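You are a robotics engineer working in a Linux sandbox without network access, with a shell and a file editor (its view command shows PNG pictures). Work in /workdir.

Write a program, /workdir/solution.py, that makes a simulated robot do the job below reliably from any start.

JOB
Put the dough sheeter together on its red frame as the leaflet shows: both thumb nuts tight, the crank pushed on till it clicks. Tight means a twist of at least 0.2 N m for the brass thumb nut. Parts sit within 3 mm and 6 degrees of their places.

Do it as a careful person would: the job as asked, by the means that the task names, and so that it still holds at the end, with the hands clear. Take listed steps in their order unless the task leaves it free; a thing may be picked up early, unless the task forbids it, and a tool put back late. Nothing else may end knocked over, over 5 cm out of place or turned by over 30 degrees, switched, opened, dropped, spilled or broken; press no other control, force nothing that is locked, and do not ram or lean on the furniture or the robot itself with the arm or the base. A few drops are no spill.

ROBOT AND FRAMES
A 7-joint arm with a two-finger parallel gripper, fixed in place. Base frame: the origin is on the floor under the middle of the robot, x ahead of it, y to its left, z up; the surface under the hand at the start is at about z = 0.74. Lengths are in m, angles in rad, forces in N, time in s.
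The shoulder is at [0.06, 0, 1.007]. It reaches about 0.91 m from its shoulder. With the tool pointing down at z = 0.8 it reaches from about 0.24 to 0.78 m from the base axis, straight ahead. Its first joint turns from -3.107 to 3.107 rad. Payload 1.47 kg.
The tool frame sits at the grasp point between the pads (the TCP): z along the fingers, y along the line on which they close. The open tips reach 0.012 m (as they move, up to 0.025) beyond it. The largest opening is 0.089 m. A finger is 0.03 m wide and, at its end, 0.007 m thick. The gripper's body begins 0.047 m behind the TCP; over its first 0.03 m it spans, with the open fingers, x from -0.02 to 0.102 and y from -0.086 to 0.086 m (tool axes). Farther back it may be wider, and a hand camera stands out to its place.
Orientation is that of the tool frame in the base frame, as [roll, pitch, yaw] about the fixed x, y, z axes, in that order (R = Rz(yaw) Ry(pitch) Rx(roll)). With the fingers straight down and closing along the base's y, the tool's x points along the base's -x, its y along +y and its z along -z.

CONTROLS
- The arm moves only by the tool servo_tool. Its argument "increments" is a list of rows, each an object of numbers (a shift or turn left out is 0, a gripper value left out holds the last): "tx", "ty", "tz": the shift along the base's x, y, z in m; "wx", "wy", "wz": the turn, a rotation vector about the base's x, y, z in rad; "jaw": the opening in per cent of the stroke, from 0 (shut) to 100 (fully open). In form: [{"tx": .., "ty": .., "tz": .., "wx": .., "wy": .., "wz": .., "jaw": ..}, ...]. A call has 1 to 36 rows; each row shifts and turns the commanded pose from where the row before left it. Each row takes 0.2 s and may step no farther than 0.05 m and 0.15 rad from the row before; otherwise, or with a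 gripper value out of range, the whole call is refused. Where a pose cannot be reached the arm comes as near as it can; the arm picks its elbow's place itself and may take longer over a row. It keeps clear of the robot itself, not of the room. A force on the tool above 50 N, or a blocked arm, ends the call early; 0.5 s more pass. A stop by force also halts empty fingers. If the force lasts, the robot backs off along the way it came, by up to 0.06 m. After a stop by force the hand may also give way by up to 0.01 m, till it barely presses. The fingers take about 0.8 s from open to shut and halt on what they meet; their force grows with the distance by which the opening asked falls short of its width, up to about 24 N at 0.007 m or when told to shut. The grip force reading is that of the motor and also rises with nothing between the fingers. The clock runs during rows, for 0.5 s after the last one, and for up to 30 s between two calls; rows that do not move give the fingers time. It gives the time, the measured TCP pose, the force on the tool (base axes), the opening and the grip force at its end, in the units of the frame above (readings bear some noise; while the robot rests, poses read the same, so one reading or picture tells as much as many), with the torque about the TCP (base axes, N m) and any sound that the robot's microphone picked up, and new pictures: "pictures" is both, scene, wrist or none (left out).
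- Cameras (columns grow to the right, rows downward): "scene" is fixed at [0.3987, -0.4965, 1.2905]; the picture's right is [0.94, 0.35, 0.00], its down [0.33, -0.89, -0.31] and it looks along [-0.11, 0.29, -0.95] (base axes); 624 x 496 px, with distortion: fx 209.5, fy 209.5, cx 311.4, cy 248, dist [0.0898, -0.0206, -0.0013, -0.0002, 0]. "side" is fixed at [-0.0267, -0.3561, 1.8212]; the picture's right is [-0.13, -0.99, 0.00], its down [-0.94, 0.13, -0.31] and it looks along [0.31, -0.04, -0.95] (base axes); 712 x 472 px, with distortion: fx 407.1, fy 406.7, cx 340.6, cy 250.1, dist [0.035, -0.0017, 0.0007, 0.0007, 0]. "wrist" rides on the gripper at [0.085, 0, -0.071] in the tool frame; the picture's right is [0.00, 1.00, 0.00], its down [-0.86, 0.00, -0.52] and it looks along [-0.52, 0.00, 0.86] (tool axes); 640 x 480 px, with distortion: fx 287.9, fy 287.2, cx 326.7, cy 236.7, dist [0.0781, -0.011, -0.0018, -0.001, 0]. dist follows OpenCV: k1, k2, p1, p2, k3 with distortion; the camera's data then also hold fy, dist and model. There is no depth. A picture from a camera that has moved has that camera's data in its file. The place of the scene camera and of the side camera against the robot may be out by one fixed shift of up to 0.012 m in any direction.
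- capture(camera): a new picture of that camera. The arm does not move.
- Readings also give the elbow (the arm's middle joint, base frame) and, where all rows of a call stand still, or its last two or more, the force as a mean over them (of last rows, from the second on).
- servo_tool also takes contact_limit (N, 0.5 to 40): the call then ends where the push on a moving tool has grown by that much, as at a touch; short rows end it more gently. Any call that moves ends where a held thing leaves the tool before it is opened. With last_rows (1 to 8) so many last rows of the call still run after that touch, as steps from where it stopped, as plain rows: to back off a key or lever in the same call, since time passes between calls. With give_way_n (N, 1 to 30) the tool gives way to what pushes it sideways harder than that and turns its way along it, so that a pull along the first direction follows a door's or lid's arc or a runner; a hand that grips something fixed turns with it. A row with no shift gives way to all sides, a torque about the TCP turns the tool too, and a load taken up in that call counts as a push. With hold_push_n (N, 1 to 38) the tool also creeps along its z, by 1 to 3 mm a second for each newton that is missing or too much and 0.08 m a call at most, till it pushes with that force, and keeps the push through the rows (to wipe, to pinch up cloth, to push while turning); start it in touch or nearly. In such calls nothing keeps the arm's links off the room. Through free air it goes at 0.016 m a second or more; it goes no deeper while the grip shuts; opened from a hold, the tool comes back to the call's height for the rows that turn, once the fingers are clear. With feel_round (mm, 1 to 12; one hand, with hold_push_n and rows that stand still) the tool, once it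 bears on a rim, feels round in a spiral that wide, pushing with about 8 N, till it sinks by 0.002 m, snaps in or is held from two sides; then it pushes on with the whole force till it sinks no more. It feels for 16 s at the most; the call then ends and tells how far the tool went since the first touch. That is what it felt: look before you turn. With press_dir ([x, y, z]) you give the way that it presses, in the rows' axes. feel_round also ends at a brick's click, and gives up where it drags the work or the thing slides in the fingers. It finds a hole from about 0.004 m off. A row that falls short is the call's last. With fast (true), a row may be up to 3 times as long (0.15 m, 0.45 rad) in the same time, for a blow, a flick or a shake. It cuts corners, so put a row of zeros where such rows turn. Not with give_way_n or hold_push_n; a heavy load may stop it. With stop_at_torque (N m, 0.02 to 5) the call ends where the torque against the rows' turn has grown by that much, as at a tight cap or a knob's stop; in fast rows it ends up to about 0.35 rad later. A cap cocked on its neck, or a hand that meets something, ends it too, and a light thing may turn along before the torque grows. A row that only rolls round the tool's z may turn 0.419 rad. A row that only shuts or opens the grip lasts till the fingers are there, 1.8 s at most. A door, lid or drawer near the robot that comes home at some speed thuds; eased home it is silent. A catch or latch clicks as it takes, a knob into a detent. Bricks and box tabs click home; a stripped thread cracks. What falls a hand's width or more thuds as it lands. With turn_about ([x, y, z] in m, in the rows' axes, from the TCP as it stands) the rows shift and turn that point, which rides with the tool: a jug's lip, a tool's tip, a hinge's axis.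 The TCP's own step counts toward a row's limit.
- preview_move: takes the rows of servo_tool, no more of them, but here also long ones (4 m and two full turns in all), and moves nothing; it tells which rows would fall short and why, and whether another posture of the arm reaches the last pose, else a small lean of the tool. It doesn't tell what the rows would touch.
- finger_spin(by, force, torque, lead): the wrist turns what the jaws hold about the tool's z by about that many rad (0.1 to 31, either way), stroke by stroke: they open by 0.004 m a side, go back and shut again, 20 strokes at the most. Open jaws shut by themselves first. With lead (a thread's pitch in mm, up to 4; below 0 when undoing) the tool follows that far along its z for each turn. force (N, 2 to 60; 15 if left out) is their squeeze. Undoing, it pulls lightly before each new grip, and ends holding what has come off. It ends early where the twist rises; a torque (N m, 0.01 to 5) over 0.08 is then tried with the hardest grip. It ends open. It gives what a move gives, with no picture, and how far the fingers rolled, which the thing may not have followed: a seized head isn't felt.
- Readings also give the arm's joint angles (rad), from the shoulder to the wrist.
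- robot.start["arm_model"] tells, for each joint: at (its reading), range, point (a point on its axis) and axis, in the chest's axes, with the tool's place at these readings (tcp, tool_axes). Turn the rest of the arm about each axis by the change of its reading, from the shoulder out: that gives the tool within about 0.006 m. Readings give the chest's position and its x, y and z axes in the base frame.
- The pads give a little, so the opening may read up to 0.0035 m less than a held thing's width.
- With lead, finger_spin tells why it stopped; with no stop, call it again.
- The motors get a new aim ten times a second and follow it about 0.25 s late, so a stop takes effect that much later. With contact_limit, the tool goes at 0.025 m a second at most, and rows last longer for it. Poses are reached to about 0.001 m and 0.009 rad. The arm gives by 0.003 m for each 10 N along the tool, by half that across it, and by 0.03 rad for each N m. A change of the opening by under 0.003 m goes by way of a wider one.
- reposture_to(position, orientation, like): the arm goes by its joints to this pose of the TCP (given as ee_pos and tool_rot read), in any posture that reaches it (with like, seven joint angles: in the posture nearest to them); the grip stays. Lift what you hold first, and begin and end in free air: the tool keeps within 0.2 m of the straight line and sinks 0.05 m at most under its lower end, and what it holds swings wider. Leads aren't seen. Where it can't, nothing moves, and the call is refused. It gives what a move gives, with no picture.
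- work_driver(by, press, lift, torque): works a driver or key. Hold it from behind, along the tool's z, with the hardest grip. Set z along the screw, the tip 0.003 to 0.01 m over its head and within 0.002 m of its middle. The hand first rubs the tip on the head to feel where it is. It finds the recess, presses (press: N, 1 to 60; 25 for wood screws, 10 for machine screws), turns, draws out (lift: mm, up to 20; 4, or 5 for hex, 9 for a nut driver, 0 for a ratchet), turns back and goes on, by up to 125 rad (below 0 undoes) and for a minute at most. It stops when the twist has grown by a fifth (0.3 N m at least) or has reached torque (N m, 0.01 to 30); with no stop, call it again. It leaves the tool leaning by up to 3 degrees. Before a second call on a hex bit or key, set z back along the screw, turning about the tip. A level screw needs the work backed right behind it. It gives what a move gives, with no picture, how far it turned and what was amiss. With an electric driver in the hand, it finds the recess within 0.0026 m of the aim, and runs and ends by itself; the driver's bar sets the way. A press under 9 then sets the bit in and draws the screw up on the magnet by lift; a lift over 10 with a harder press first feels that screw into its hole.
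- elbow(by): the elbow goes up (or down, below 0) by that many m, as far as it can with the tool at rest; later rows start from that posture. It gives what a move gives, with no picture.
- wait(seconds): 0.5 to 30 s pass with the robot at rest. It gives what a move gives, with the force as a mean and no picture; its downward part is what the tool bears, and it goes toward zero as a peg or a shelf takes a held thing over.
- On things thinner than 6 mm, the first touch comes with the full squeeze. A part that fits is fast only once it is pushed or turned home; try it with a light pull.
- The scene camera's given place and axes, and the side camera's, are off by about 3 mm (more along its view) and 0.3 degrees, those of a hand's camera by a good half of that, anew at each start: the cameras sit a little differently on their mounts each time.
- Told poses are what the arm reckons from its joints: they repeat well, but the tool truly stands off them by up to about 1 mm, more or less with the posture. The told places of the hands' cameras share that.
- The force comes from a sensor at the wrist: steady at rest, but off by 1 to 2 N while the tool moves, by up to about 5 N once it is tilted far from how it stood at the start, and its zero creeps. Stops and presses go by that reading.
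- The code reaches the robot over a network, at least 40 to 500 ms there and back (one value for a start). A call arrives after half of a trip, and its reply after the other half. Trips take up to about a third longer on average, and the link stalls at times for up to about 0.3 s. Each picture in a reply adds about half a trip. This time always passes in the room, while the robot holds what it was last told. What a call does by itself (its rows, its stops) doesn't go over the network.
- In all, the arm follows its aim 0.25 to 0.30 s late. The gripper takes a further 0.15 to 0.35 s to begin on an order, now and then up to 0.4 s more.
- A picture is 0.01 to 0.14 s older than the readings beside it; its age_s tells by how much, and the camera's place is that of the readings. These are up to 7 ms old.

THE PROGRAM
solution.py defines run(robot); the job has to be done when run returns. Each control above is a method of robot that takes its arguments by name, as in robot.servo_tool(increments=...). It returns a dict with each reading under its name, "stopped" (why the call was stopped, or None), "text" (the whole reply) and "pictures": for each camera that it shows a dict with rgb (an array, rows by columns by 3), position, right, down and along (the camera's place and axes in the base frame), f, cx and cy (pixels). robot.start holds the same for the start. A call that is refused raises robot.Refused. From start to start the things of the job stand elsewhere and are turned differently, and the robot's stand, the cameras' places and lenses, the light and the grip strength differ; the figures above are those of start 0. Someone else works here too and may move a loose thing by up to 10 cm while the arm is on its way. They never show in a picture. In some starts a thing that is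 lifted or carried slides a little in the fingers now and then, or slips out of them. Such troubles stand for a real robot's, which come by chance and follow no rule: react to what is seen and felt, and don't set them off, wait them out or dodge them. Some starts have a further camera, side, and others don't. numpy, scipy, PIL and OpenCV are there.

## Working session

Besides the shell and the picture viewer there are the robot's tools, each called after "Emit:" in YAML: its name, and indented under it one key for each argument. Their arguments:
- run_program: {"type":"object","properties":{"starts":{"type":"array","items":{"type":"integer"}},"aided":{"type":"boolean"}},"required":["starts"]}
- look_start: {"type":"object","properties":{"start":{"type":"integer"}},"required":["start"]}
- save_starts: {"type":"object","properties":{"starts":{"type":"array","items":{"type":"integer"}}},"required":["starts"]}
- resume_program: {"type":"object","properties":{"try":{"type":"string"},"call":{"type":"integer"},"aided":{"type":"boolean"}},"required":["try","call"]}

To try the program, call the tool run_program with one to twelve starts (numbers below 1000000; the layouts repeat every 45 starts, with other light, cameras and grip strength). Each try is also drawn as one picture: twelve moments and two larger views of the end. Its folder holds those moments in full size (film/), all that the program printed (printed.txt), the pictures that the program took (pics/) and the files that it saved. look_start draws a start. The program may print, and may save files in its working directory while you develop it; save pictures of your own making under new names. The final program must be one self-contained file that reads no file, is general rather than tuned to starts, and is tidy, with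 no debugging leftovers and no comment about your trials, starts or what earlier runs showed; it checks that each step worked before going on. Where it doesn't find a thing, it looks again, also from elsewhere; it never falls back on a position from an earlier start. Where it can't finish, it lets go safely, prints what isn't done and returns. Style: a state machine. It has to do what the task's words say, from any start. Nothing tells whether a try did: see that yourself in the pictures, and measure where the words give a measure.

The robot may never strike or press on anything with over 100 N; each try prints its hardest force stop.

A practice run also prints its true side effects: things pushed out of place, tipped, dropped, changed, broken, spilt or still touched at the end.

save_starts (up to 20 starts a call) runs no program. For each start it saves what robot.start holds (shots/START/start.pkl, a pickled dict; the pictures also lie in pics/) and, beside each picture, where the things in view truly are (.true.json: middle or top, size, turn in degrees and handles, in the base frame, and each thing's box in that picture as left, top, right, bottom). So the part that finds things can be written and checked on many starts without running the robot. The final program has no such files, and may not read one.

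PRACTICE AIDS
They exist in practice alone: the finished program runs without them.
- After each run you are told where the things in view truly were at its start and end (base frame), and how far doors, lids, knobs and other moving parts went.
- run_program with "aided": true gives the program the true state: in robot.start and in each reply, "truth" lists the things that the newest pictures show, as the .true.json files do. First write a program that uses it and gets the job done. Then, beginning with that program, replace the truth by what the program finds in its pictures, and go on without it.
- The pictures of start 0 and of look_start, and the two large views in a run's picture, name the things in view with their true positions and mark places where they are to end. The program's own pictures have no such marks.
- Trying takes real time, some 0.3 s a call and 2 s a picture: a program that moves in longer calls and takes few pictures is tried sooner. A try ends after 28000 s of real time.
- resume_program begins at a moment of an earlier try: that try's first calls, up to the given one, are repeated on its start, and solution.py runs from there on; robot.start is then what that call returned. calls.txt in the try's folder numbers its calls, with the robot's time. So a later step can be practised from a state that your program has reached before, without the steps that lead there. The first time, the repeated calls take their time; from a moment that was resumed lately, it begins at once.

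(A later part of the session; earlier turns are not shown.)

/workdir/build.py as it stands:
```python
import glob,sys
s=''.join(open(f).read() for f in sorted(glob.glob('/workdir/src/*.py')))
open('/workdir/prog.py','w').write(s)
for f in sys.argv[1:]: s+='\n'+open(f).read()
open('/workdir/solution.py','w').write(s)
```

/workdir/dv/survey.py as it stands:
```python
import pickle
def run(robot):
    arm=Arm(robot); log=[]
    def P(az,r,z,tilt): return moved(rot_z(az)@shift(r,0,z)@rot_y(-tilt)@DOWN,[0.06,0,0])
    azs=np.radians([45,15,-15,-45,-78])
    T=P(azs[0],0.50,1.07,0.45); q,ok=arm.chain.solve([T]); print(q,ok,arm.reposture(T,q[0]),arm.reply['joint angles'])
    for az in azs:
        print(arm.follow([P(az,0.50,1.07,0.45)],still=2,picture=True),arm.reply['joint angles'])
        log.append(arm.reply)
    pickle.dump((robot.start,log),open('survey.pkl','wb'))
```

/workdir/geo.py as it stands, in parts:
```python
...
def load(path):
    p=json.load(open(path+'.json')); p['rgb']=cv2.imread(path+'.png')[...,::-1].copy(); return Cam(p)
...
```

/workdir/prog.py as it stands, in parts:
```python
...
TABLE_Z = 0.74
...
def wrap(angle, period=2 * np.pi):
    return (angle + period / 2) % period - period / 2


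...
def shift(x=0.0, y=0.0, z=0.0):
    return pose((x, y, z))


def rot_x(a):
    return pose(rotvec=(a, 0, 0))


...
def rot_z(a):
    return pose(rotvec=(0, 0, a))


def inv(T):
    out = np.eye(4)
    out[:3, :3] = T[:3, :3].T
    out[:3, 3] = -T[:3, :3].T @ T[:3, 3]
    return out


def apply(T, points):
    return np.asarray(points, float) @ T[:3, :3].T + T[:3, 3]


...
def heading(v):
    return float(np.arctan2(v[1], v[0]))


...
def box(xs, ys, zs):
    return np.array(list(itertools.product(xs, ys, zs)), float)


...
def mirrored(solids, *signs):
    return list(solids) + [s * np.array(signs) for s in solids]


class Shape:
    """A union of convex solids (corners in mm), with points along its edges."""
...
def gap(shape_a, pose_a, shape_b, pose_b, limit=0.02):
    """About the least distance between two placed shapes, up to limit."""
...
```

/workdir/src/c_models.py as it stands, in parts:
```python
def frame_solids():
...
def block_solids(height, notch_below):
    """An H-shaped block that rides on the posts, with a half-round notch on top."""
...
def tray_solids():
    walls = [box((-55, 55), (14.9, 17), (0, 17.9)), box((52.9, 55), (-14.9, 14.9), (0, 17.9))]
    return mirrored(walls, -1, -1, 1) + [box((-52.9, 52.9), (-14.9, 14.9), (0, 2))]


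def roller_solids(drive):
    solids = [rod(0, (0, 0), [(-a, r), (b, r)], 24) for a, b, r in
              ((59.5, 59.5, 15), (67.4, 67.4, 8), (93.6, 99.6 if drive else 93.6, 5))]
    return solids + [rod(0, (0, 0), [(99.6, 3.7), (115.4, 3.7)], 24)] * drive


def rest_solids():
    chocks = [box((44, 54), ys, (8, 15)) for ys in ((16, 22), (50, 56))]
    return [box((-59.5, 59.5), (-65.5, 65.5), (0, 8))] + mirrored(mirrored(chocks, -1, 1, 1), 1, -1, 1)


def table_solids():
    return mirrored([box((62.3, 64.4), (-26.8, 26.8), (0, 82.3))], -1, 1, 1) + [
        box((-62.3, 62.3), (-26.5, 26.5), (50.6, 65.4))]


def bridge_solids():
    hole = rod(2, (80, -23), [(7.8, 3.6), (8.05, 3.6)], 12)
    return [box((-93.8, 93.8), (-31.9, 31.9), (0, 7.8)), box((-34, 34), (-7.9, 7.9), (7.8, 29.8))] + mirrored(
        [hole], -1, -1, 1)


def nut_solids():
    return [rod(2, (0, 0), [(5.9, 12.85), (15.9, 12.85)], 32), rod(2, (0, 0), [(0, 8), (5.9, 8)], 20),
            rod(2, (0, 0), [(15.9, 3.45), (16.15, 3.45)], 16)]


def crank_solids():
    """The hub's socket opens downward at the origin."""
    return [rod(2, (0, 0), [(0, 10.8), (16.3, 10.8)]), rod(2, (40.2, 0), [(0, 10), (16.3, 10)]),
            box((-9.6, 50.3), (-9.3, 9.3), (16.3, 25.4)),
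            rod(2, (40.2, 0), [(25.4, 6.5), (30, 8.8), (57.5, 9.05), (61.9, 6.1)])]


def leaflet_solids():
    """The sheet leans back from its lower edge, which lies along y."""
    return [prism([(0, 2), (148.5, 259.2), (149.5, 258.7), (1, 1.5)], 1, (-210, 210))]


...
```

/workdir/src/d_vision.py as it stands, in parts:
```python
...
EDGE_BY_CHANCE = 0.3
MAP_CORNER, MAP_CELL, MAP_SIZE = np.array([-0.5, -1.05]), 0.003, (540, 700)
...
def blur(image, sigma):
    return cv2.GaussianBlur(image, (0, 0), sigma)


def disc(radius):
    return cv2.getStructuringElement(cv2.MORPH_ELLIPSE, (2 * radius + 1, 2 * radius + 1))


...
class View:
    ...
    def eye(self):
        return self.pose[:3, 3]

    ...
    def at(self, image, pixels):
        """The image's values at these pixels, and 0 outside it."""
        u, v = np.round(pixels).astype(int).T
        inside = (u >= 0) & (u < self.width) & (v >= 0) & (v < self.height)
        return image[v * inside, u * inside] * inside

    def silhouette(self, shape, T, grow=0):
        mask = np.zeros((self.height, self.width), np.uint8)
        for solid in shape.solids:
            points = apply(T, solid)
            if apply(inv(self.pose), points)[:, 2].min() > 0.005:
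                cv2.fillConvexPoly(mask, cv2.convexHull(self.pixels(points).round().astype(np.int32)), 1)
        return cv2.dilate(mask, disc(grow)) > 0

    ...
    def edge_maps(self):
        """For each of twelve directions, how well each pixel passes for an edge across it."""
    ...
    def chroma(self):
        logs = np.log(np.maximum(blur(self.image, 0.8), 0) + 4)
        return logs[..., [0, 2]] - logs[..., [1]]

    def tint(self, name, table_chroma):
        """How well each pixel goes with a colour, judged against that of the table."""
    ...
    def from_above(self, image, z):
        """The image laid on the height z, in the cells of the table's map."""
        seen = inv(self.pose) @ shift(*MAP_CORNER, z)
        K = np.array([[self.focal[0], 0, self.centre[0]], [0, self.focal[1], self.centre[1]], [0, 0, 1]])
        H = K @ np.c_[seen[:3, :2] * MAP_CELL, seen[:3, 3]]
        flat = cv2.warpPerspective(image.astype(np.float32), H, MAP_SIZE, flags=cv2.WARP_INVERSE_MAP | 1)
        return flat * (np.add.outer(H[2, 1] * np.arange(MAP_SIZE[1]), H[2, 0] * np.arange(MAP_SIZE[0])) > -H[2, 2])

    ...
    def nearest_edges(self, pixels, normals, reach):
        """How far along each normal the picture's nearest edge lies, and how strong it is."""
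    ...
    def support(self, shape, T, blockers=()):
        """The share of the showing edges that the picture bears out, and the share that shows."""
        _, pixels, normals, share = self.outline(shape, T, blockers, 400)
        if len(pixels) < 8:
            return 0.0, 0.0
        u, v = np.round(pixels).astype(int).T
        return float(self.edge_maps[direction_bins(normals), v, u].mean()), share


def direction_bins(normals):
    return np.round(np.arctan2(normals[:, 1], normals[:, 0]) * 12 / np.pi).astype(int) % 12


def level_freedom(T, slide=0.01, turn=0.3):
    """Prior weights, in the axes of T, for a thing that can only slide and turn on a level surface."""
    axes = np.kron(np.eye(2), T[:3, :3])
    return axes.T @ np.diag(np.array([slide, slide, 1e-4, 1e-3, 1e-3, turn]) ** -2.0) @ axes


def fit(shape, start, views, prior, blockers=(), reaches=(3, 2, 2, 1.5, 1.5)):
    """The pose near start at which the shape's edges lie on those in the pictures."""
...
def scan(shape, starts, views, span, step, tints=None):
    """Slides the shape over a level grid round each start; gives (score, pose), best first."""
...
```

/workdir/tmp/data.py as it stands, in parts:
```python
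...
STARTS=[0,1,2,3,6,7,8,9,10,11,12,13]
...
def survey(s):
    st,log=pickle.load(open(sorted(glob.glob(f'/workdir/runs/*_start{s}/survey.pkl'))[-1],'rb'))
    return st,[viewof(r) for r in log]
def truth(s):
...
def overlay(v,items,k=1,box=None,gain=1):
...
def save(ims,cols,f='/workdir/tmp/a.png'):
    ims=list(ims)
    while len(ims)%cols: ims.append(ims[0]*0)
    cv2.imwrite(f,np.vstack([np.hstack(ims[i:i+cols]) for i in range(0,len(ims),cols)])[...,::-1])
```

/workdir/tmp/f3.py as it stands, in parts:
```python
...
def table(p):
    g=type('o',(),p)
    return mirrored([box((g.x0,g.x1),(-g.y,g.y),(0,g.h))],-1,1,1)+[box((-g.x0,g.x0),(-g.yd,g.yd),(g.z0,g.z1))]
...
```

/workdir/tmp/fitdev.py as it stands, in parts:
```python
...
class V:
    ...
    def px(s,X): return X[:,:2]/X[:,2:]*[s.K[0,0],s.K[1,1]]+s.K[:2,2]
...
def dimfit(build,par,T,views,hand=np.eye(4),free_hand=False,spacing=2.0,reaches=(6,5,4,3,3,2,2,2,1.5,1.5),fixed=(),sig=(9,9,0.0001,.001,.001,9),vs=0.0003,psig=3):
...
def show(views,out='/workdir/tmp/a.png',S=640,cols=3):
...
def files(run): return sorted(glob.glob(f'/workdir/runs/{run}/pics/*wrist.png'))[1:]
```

View /workdir/tmp/a.png

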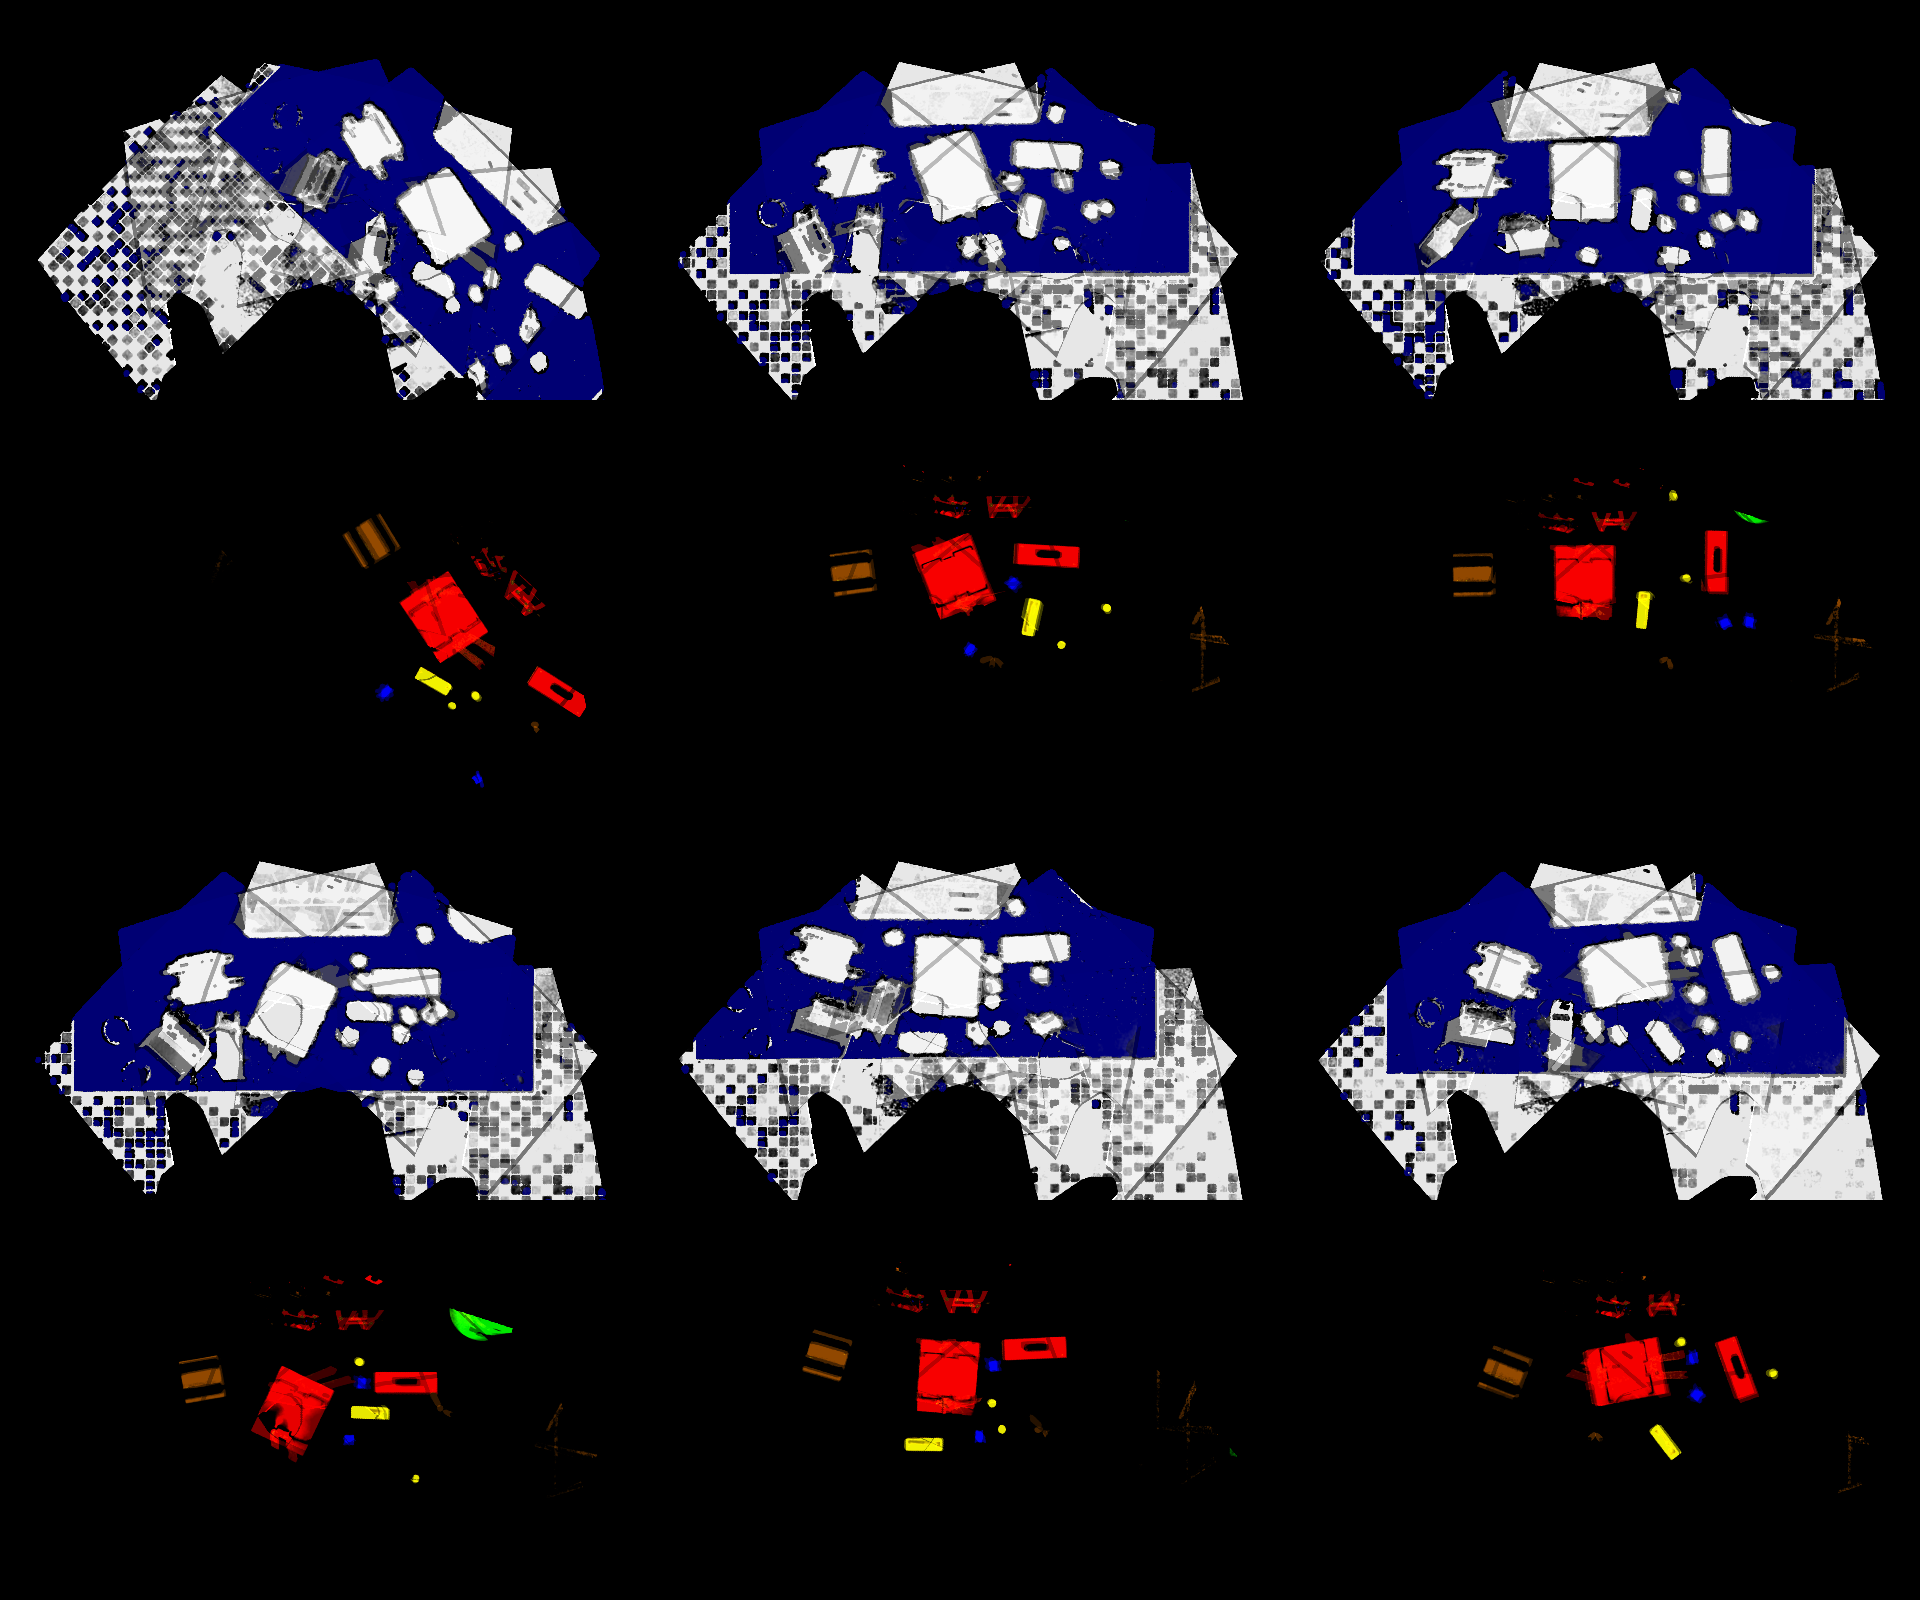

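```bash
cd /workdir; mv src/e_arm.py src/f_arm.py; cat > src/e_scene.py <<'E'


# ---------------------------------------------------------------- the things on the table

HALF_TURN = rot_z(np.pi)
UPSIDE_DOWN = rot_x(np.pi)


class Kind:
    """What a sort of thing looks like, and how it can lie."""

    def __init__(self, name, solids, tint, spacing=2.0, period=np.pi, turns=(np.eye(4),)):
        self.name, self.shape, self.tint, self.period = name, Shape(solids, spacing), tint, period
        self.usual = [self.lying(turn) for turn in turns]

    def lying(self, turn):
        """The pose, so turned, that lies on the table with its middle over the origin."""
        corners = apply(turn, self.shape.corners)
        low, high = corners.min(axis=0), corners.max(axis=0)
        return shift(*(-(low + high)[:2] / 2), TABLE_Z - low[2]) @ turn


FRAME = Kind("frame", frame_solids(), "red")
LEAFLET = Kind("leaflet", leaflet_solids(), "any", 5, 2 * np.pi)
REST = Kind("roller rest", rest_solids(), "brown")
TRAY = Kind("crumb tray", tray_solids(), "yellow")
WHITE = Kind("white block", block_solids(20, False), "any", 1, turns=(np.eye(4), UPSIDE_DOWN))
BLUE = Kind("blue block", block_solids(31.5, True), "blue", 1)
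DRIVE = Kind("long drive roller", roller_solids(True), "any", period=2 * np.pi)
IDLER = Kind("short roller", roller_solids(False), "any")
FEED = Kind("feed table", table_solids(), "any")
BRIDGE = Kind("top bridge", bridge_solids(), "red")
NUT = Kind("thumb nut", nut_solids(), "yellow", 1, 0.0)
CRANK = Kind("crank", crank_solids(), "any", 1.5, 2 * np.pi)


class Thing:
    def __init__(self, kind, place):
        self.kind, self.shape, self.pose = kind, kind.shape, place

    @property
    def middle(self):
        return apply(self.pose, self.shape.middle)


class Scene:
    """What is known to stand where, and the search for it in pictures."""

    def __init__(self, views):
        self.things = []
        self.chroma = np.median(np.vstack([v.chroma[(blur(v.steepness, 3) < 4) & v.clear][::20] for v in views]), axis=0)
        self.top = np.zeros(MAP_SIZE[::-1], np.uint8)
        self.map_table(views)

    def merged(self, views, images, z):
        """The mean of the views' images on the table's map."""
        seen = sum(view.from_above(view.clear, z) for view in views)
        return sum(view.from_above(image, z) for view, image in zip(views, images)) / np.maximum(seen, 1)

    def map_table(self, views):
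        """Adds the wide stretches of bare surface to the known table top."""
        bare = self.merged(views, [view.tint("bare", self.chroma) for view in views], TABLE_Z) > 0.6
        bare = cv2.morphologyEx(bare.astype(np.uint8), cv2.MORPH_OPEN, disc(5))
        _, labels, stats, _ = cv2.connectedComponentsWithStats(bare, connectivity=4)
        wide = np.isin(labels, 1 + np.flatnonzero(stats[1:, 4] * MAP_CELL ** 2 > 0.02))
        if wide.any():
            cv2.fillConvexPoly(self.top, cv2.convexHull(cv2.findNonZero(self.top | wide)), 1)

    def blockers(self, thing=None, middle=None):
        """The other things near enough to hide some of this one."""
        middle = thing.middle if middle is None else middle
        return [(t.shape, t.pose) for t in self.things
                if t is not thing and np.linalg.norm(t.middle - middle) < t.shape.radius + 0.18]

    def seeds(self, kind, views, level, most):
        """Spots where the kind's colour gathers and no known thing accounts for it."""
        images = []
        for view in views:
            image = view.tint(kind.tint, self.chroma).copy()
            for thing in self.things:
                image[view.silhouette(thing.shape, thing.pose, 4)] = 0
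            images.append(image)
        width = np.sort(kind.shape.high - kind.shape.low)[1:].mean() / 3.5
        cue = blur(self.merged(views, images, level) * self.top, width / MAP_CELL)
        rows, columns = np.nonzero((cue == cv2.dilate(cue, disc(3))) & (cue > 0.15))
        order = np.argsort(-cue[rows, columns])[:most]
        return MAP_CORNER + np.c_[columns[order], rows[order]] * MAP_CELL

    def rating(self, kind, T, views, blockers):
        """How well the pictures bear out such a thing at T: about 0 by chance, up to 0.9."""
        total, shown = 0.0, 0.3
        for view in views:
            edges, share = view.support(kind.shape, T, blockers)
            pixels = view.pixels(apply(T, kind.shape.inner))
            pixels = pixels[view.at(view.clear, pixels)]
            colour = view.at(view.tint(kind.tint, self.chroma), pixels).mean() - 0.5 if len(pixels) else 0.0
            total, shown = total + share * (edges + 0.4 * colour), shown + share
        return total / shown

    def match(self, kind, spot, views, lyings, span=None, yaws=None, without=None):
        """The best (rating, pose) for such a thing round a spot of the table."""
        shape, middle = kind.shape, np.r_[spot[:2], TABLE_Z + 0.02]
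        views = [view for view in views if view.covers(middle, shape.radius)]
        views = sorted(views, key=lambda view: np.linalg.norm(view.pixels(middle) - view.centre))[:3]
        if not views:
            return -1.0, None
        step = float(np.clip(shape.radius / 25, 0.0015, 0.006))
        if yaws is None:
            yaws = np.linspace(0, kind.period, max(1, round(kind.period * shape.radius / step / 1.7)), endpoint=False)
        tints = [view.tint(kind.tint, self.chroma) for view in views]
        blockers = self.blockers(without, middle)
        results = []
        for lying in lyings:
            starts = [shift(*spot[:2]) @ rot_z(yaw) @ lying for yaw in yaws]
            for _, T in scan(shape, starts, views, span or 0.005 + 0.35 * shape.radius, step, tints)[:3]:
                reach = max(2.0, step * views[0].focal[0] / np.linalg.norm(views[0].eye - middle))
                T = fit(shape, T, views, level_freedom(T), blockers, (reach, reach, 2, 1.5, 1.5))
                results.append((self.rating(kind, T, views, blockers), T))
        return max(results, key=lambda item: item[0])

    def search(self, kind, count, views, lyings=None, least=0.2):
        """Adds up to count new things of this kind, and gives them."""
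        lyings = lyings or kind.usual
        level = apply(lyings[0], kind.shape.inner)[:, 2].mean()
        results = [self.match(kind, spot, views, lyings) for spot in self.seeds(kind, views, level, count + 4)]
        found = []
        self.log = sorted(results, key=lambda item: -item[0])
        for rating, T in sorted(results, key=lambda item: -item[0]):
            if rating > least and len(found) < count and all(
                    gap(kind.shape, T, t.shape, t.pose) > -0.003 for t in self.things if t.kind is not REST):
                found.append(Thing(kind, T))
                self.things.append(found[-1])
        return found
E
python3 - <<'E'
s=open('/workdir/src/d_vision.py').read()
s=s.replace('''        if len(pixels) < 8:
            return 0.0, 0.0
        u, v = np.round(pixels).astype(int).T
        return float(self.edge_maps[direction_bins(normals), v, u].mean()), share''','''        if len(pixels) < 8:
            return 0.0, 0.0
        offsets, strengths = self.nearest_edges(pixels, normals, 2)
        u, v = np.round(pixels + normals * np.clip(offsets, -0.8, 0.8)[:, None]).astype(int).T
        return float(self.edge_maps[direction_bins(normals), v, u].mean()) - EDGE_BY_CHANCE, share''')
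s=s.replace('"""The share of the showing edges that the picture bears out, and the share that shows."""','"""How far above chance the picture bears out the edges that show, and the share that shows."""')
s=s.replace('''    def silhouette(''','''    def covers(self, point, radius):
        """Whether a good part of a ball round the point shows."""
        ring = point + 0.6 * radius * np.array([[0, 0, 0], [1, 0, 0], [-1, 0, 0], [0, 1, 0], [0, -1, 0]])
        return self.at(self.clear, self.pixels(ring)).sum() >= 2

    def silhouette(''')
open('/workdir/src/d_vision.py','w').write(s)
E
python3 build.py dv/survey.py; cd tmp; cat > t5.py <<'E'
from data import *
import time
NM=dict(frame=FRAME,tray=TRAY,drive=IDLER,idler=IDLER,white=WHITE,blue=BLUE,table=FEED,bridge=BRIDGE,nut=NUT,crank=CRANK)
def cmp(kind,T,tr):
    c=[(np.linalg.norm(apply(T,kind.shape.middle)-apply(U,kind.shape.middle)),U) for k,U in tr if NM[k] is kind]
    if not c: return '?'
    d,U=min(c,key=lambda a:a[0]); ya=np.degrees(wrap(heading(T[:,0])-heading(U[:,0]),kind.period)) if kind.period else 0
    if d>0.03: return 'x'
    return ('' if d<0.005 and abs(ya)<5 and T[2,2]*U[2,2]>0 else f'!{d*1e3:.0f},{ya:.0f},{T[2,2]*U[2,2]:.0f}')
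if __name__=='__main__':
  for s in (map(int,sys.argv[1:]) if sys.argv[1:] else STARTS):
    st,vs=survey(s); tr=truth(s); t0=time.time(); sc=Scene(vs); line=f'{s}:'
    for kind,n in ((FRAME,1),(LEAFLET,1),(BRIDGE,1),(REST,1),(IDLER,2),(TRAY,1),(BLUE,2),(NUT,2),(FEED,2),(CRANK,1),(WHITE,4)):
        if kind is LEAFLET:
            f=sc.things[0].middle; az=heading(f-[0.06,0,0]); best=[]
            for a in az+np.radians([-30,-15,0,15,30]):
                best.append(sc.match(LEAFLET,f[:2]+0.25*np.array([np.cos(a),np.sin(a)]),vs,LEAFLET.usual,0.12,a+np.radians(np.arange(-7,8,1.75))))
            r,T=max(best,key=lambda a:a[0]); sc.things.append(Thing(LEAFLET,T)); line+=f' leaf {r:.2f} {T[:2,3].round(3)} {np.degrees(heading(T[:,0])):.0f}'; continue
        if kind is IDLER:
            R=sc.things[-1].pose; sc.log=[sc.match(IDLER,apply(R,[0,y,0]),vs,[shift(0,0,0.7627)],0.02,heading(R[:,0])+np.array([-0.03,0,0.03])) for y in(-0.036,0.036)]
            sc.things+=[Thing(IDLER,T) for r,T in sc.log]; fo=sc.things[-2:]
        else: fo=sc.search(kind,n,vs)
        line+=f' | {kind.name[-6:]} '+' '.join(('*' if any(t.pose is T for t in fo) else '')+f'{r*100:.0f}{cmp(kind,T,tr)}' for r,T in sc.log[:n+1] if T is not None)
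    print(line,round(time.time()-t0),'s',flush=True)
    save([overlay(v,[(t.shape,t.pose,sc.blockers(t)) for t in sc.things]) for v in vs],3,f'/workdir/tmp/det{s}.png')
E
python3 t5.py
```

```text
0: | frame *53 -14x leaf 0.48 [ 0.569 -0.502] -44 | bridge *56 52 | r rest *25? | roller *42 *46 | b tray *49 -19x |  block *48 *40 | mb nut *54 *46 |  table *61 *44 18x | crank *51 22x |  block *54 *51 *50 *44 30x 14 s
1: | frame *36 -12x leaf 0.53 [ 0.74  -0.058] 1 | bridge *52 51 | r rest *24? | roller *36!8,3,1 *41!6,1,1 | b tray *49 |  block *38 *38 | mb nut *40 *34 |  table *48 *46!7,3,1 14x | crank *44 26x |  block *46 *44!7,2,1 *40!1,3,-1 *38!2,9,1 29x 16 s
2: | frame *48 -18x leaf 0.54 [0.705 0.057] 4 | bridge *59 58 | r rest 20? | roller *21x *9x | b tray *61 -14x |  block *56 *44 | mb nut *68 *66 |  table *59 *34!5,1,1 27x | crank *53 28x |  block *25x *24x *23x *22x 22x 17 s
3: | frame *51 -13x leaf 0.47 [ 0.758 -0.021] 0 | bridge *51 46 | r rest *27? | roller *44 *51 | b tray *49!5,1,1 -16x |  block *44 *41 | mb nut *63 *61 |  table *58 *54 10x | crank *55 19x |  block *55 *53 *52 *45 16x 15 s
6: | frame *44 -22x leaf 0.63 [0.712 0.068] 3 | bridge *57 56 | r rest 13? | roller *6x *22x | b tray *50 -9x |  block *44 *41 | mb nut *60 *56 |  table *52 *48 17x | crank *51 30x |  block *49 *43 *40!1,5,1 *39 27x 15 s
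7: | frame *52 -20x leaf 0.62 [ 0.703 -0.018] -3 | bridge *59 | r rest 19? | roller *13x *23x | b tray *56 -26x |  block *42 *35 | mb nut *62 *61 |  table *54 *52 28x | crank *54 44x |  block *38x 37x *30x *25x 24x 15 s
8: | frame *50 -15x leaf 0.63 [0.757 0.276] -4 | bridge *52 49 | r rest 15? | roller *7x *15x | b tray *53 -21x |  block *50 *50 | mb nut *61 *57 -20x |  table *56 *26x 15x | crank *41x 35x |  block *47 *46 *46 *36 31x 14 s
9: | frame *52 -14x leaf 0.52 [0.719 0.003] 1 | bridge *59 59 | r rest *22? | roller *39 *47 | b tray *49 -16x |  block *45 *44 | mb nut *58 *54 -22x |  table *55 *51 15x | crank *50!1,7,1 23x |  block *54!1,-1,-1 *43 *38 *38 26x 16 s
10: | frame *53 -16x leaf 0.01 [ 0.889 -0.031] -29 | bridge *56 | r rest *21? | roller *35 *44 | b tray *49 -11x |  block *47 *43 | mb nut *70 *64 |  table *50 *45 17x | crank *49 26x |  block *52 *51 *49 *40 27x 22 s
11: | frame *52 -16x leaf 0.51 [0.774 0.095] -1 | bridge *52!5,0,1 36!10,0,1 | r rest *22? | roller *35 *43!5,-1,1 | b tray *57 -11x |  block *42 *39 | mb nut *61 *59 |  table *51 *45 19x | crank *51 20x |  block *54!4,-2,-1 *50 *46 *45 26x 20 s
12: | frame *36 -21x leaf 0.54 [ 0.759 -0.08 ] 3 | bridge *41 41 | r rest 14? | roller *8x *24x | b tray *52 -15x |  block *41 *40 | mb nut *50 *44 |  table *60 *49 22x | crank *49 32x |  block *27x *26x 25x *24x *24x 17 s
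13: | frame *56 -16x leaf 0.59 [0.784 0.093] 1 | bridge *57 57 | r rest *25? | roller *33 *48 | b tray *60 -21x |  block *50 *47 | mb nut *70 *59 |  table *58 *54 14x | crank *58 25x |  block *53 *51 *50 *50 34x 20 s
```

```bash
cd /workdir/tmp; cat > t6.py <<'E'
from data import *
import fitdev as F
tr=truth(0); a=[T for k,T in tr if k=='drive'][0]; b=[T for k,T in tr if k=='idler'][0]
R=a.copy(); R[:3,3]=(a[:3,3]+b[:3,3])/2; R[2,3]=0.74
vs=[F.V(f) for f in F.files('004_start0')+F.files('005_start0')]
def near(v):
    X=apply(inv(v.T),R[:3,3][None]); p=v.px(X)[0]; return 0<X[0,2]<0.3 and 120<p[0]<520 and 60<p[1]<380
vs=[v for v in vs if near(v)]; print([v.name for v in vs])
def build(p):
    ch=[box((p['c0'],p['c1']),ys,(p['h'],p['ch'])) for ys in ((p['y0'],p['y1']),(p['y2'],p['y3']))]
    s=[box((-p['l'],p['l']),(-p['w'],p['w']),(0,p['h']))]+mirrored(mirrored(ch,-1,1,1),1,-1,1)
    return s+[r+[p['d%d'%i],y,22.7] for i,y in enumerate((-p['ry'],p['ry'])) for r in roller_solids(False)]
par=dict(l=59.5,w=65.5,h=8,c0=44,c1=54,ch=15,y0=16,y1=22,y2=50,y3=56,ry=36,d0=0,d1=0)
p,T,_=F.dimfit(build,par,R,vs,hand=np.load('hand0.npy'),reaches=(8,8,6,5,4,3,3,2,2,2))
F.show(vs[:3],S=600)
E
python3 t6.py
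```

```text
['010', '014', '015', '017', '018', '019', '021']
l=59.89(0.04) w=65.57(0.05) h=7.60(0.09) c0=43.53(0.07) c1=53.33(0.08) ch=18.86(0.14) y0=15.99(0.07) y1=22.32(0.16) y2=48.47(0.35) y3=55.86(0.08) ry=36.10(0.02) d0=-0.05(0.05) d1=-0.01(0.05)
pose [ 0.6998 -0.156   0.7399] [-4.0000e-02 -1.6000e-01 -1.4895e+02] med res 0.35 hand mm [-0.5  -0.24  0.32  1.64 -1.02  1.93]
view rms mm/mrad [0.22 0.2  0.25 0.21 0.21 0.1 ]
```

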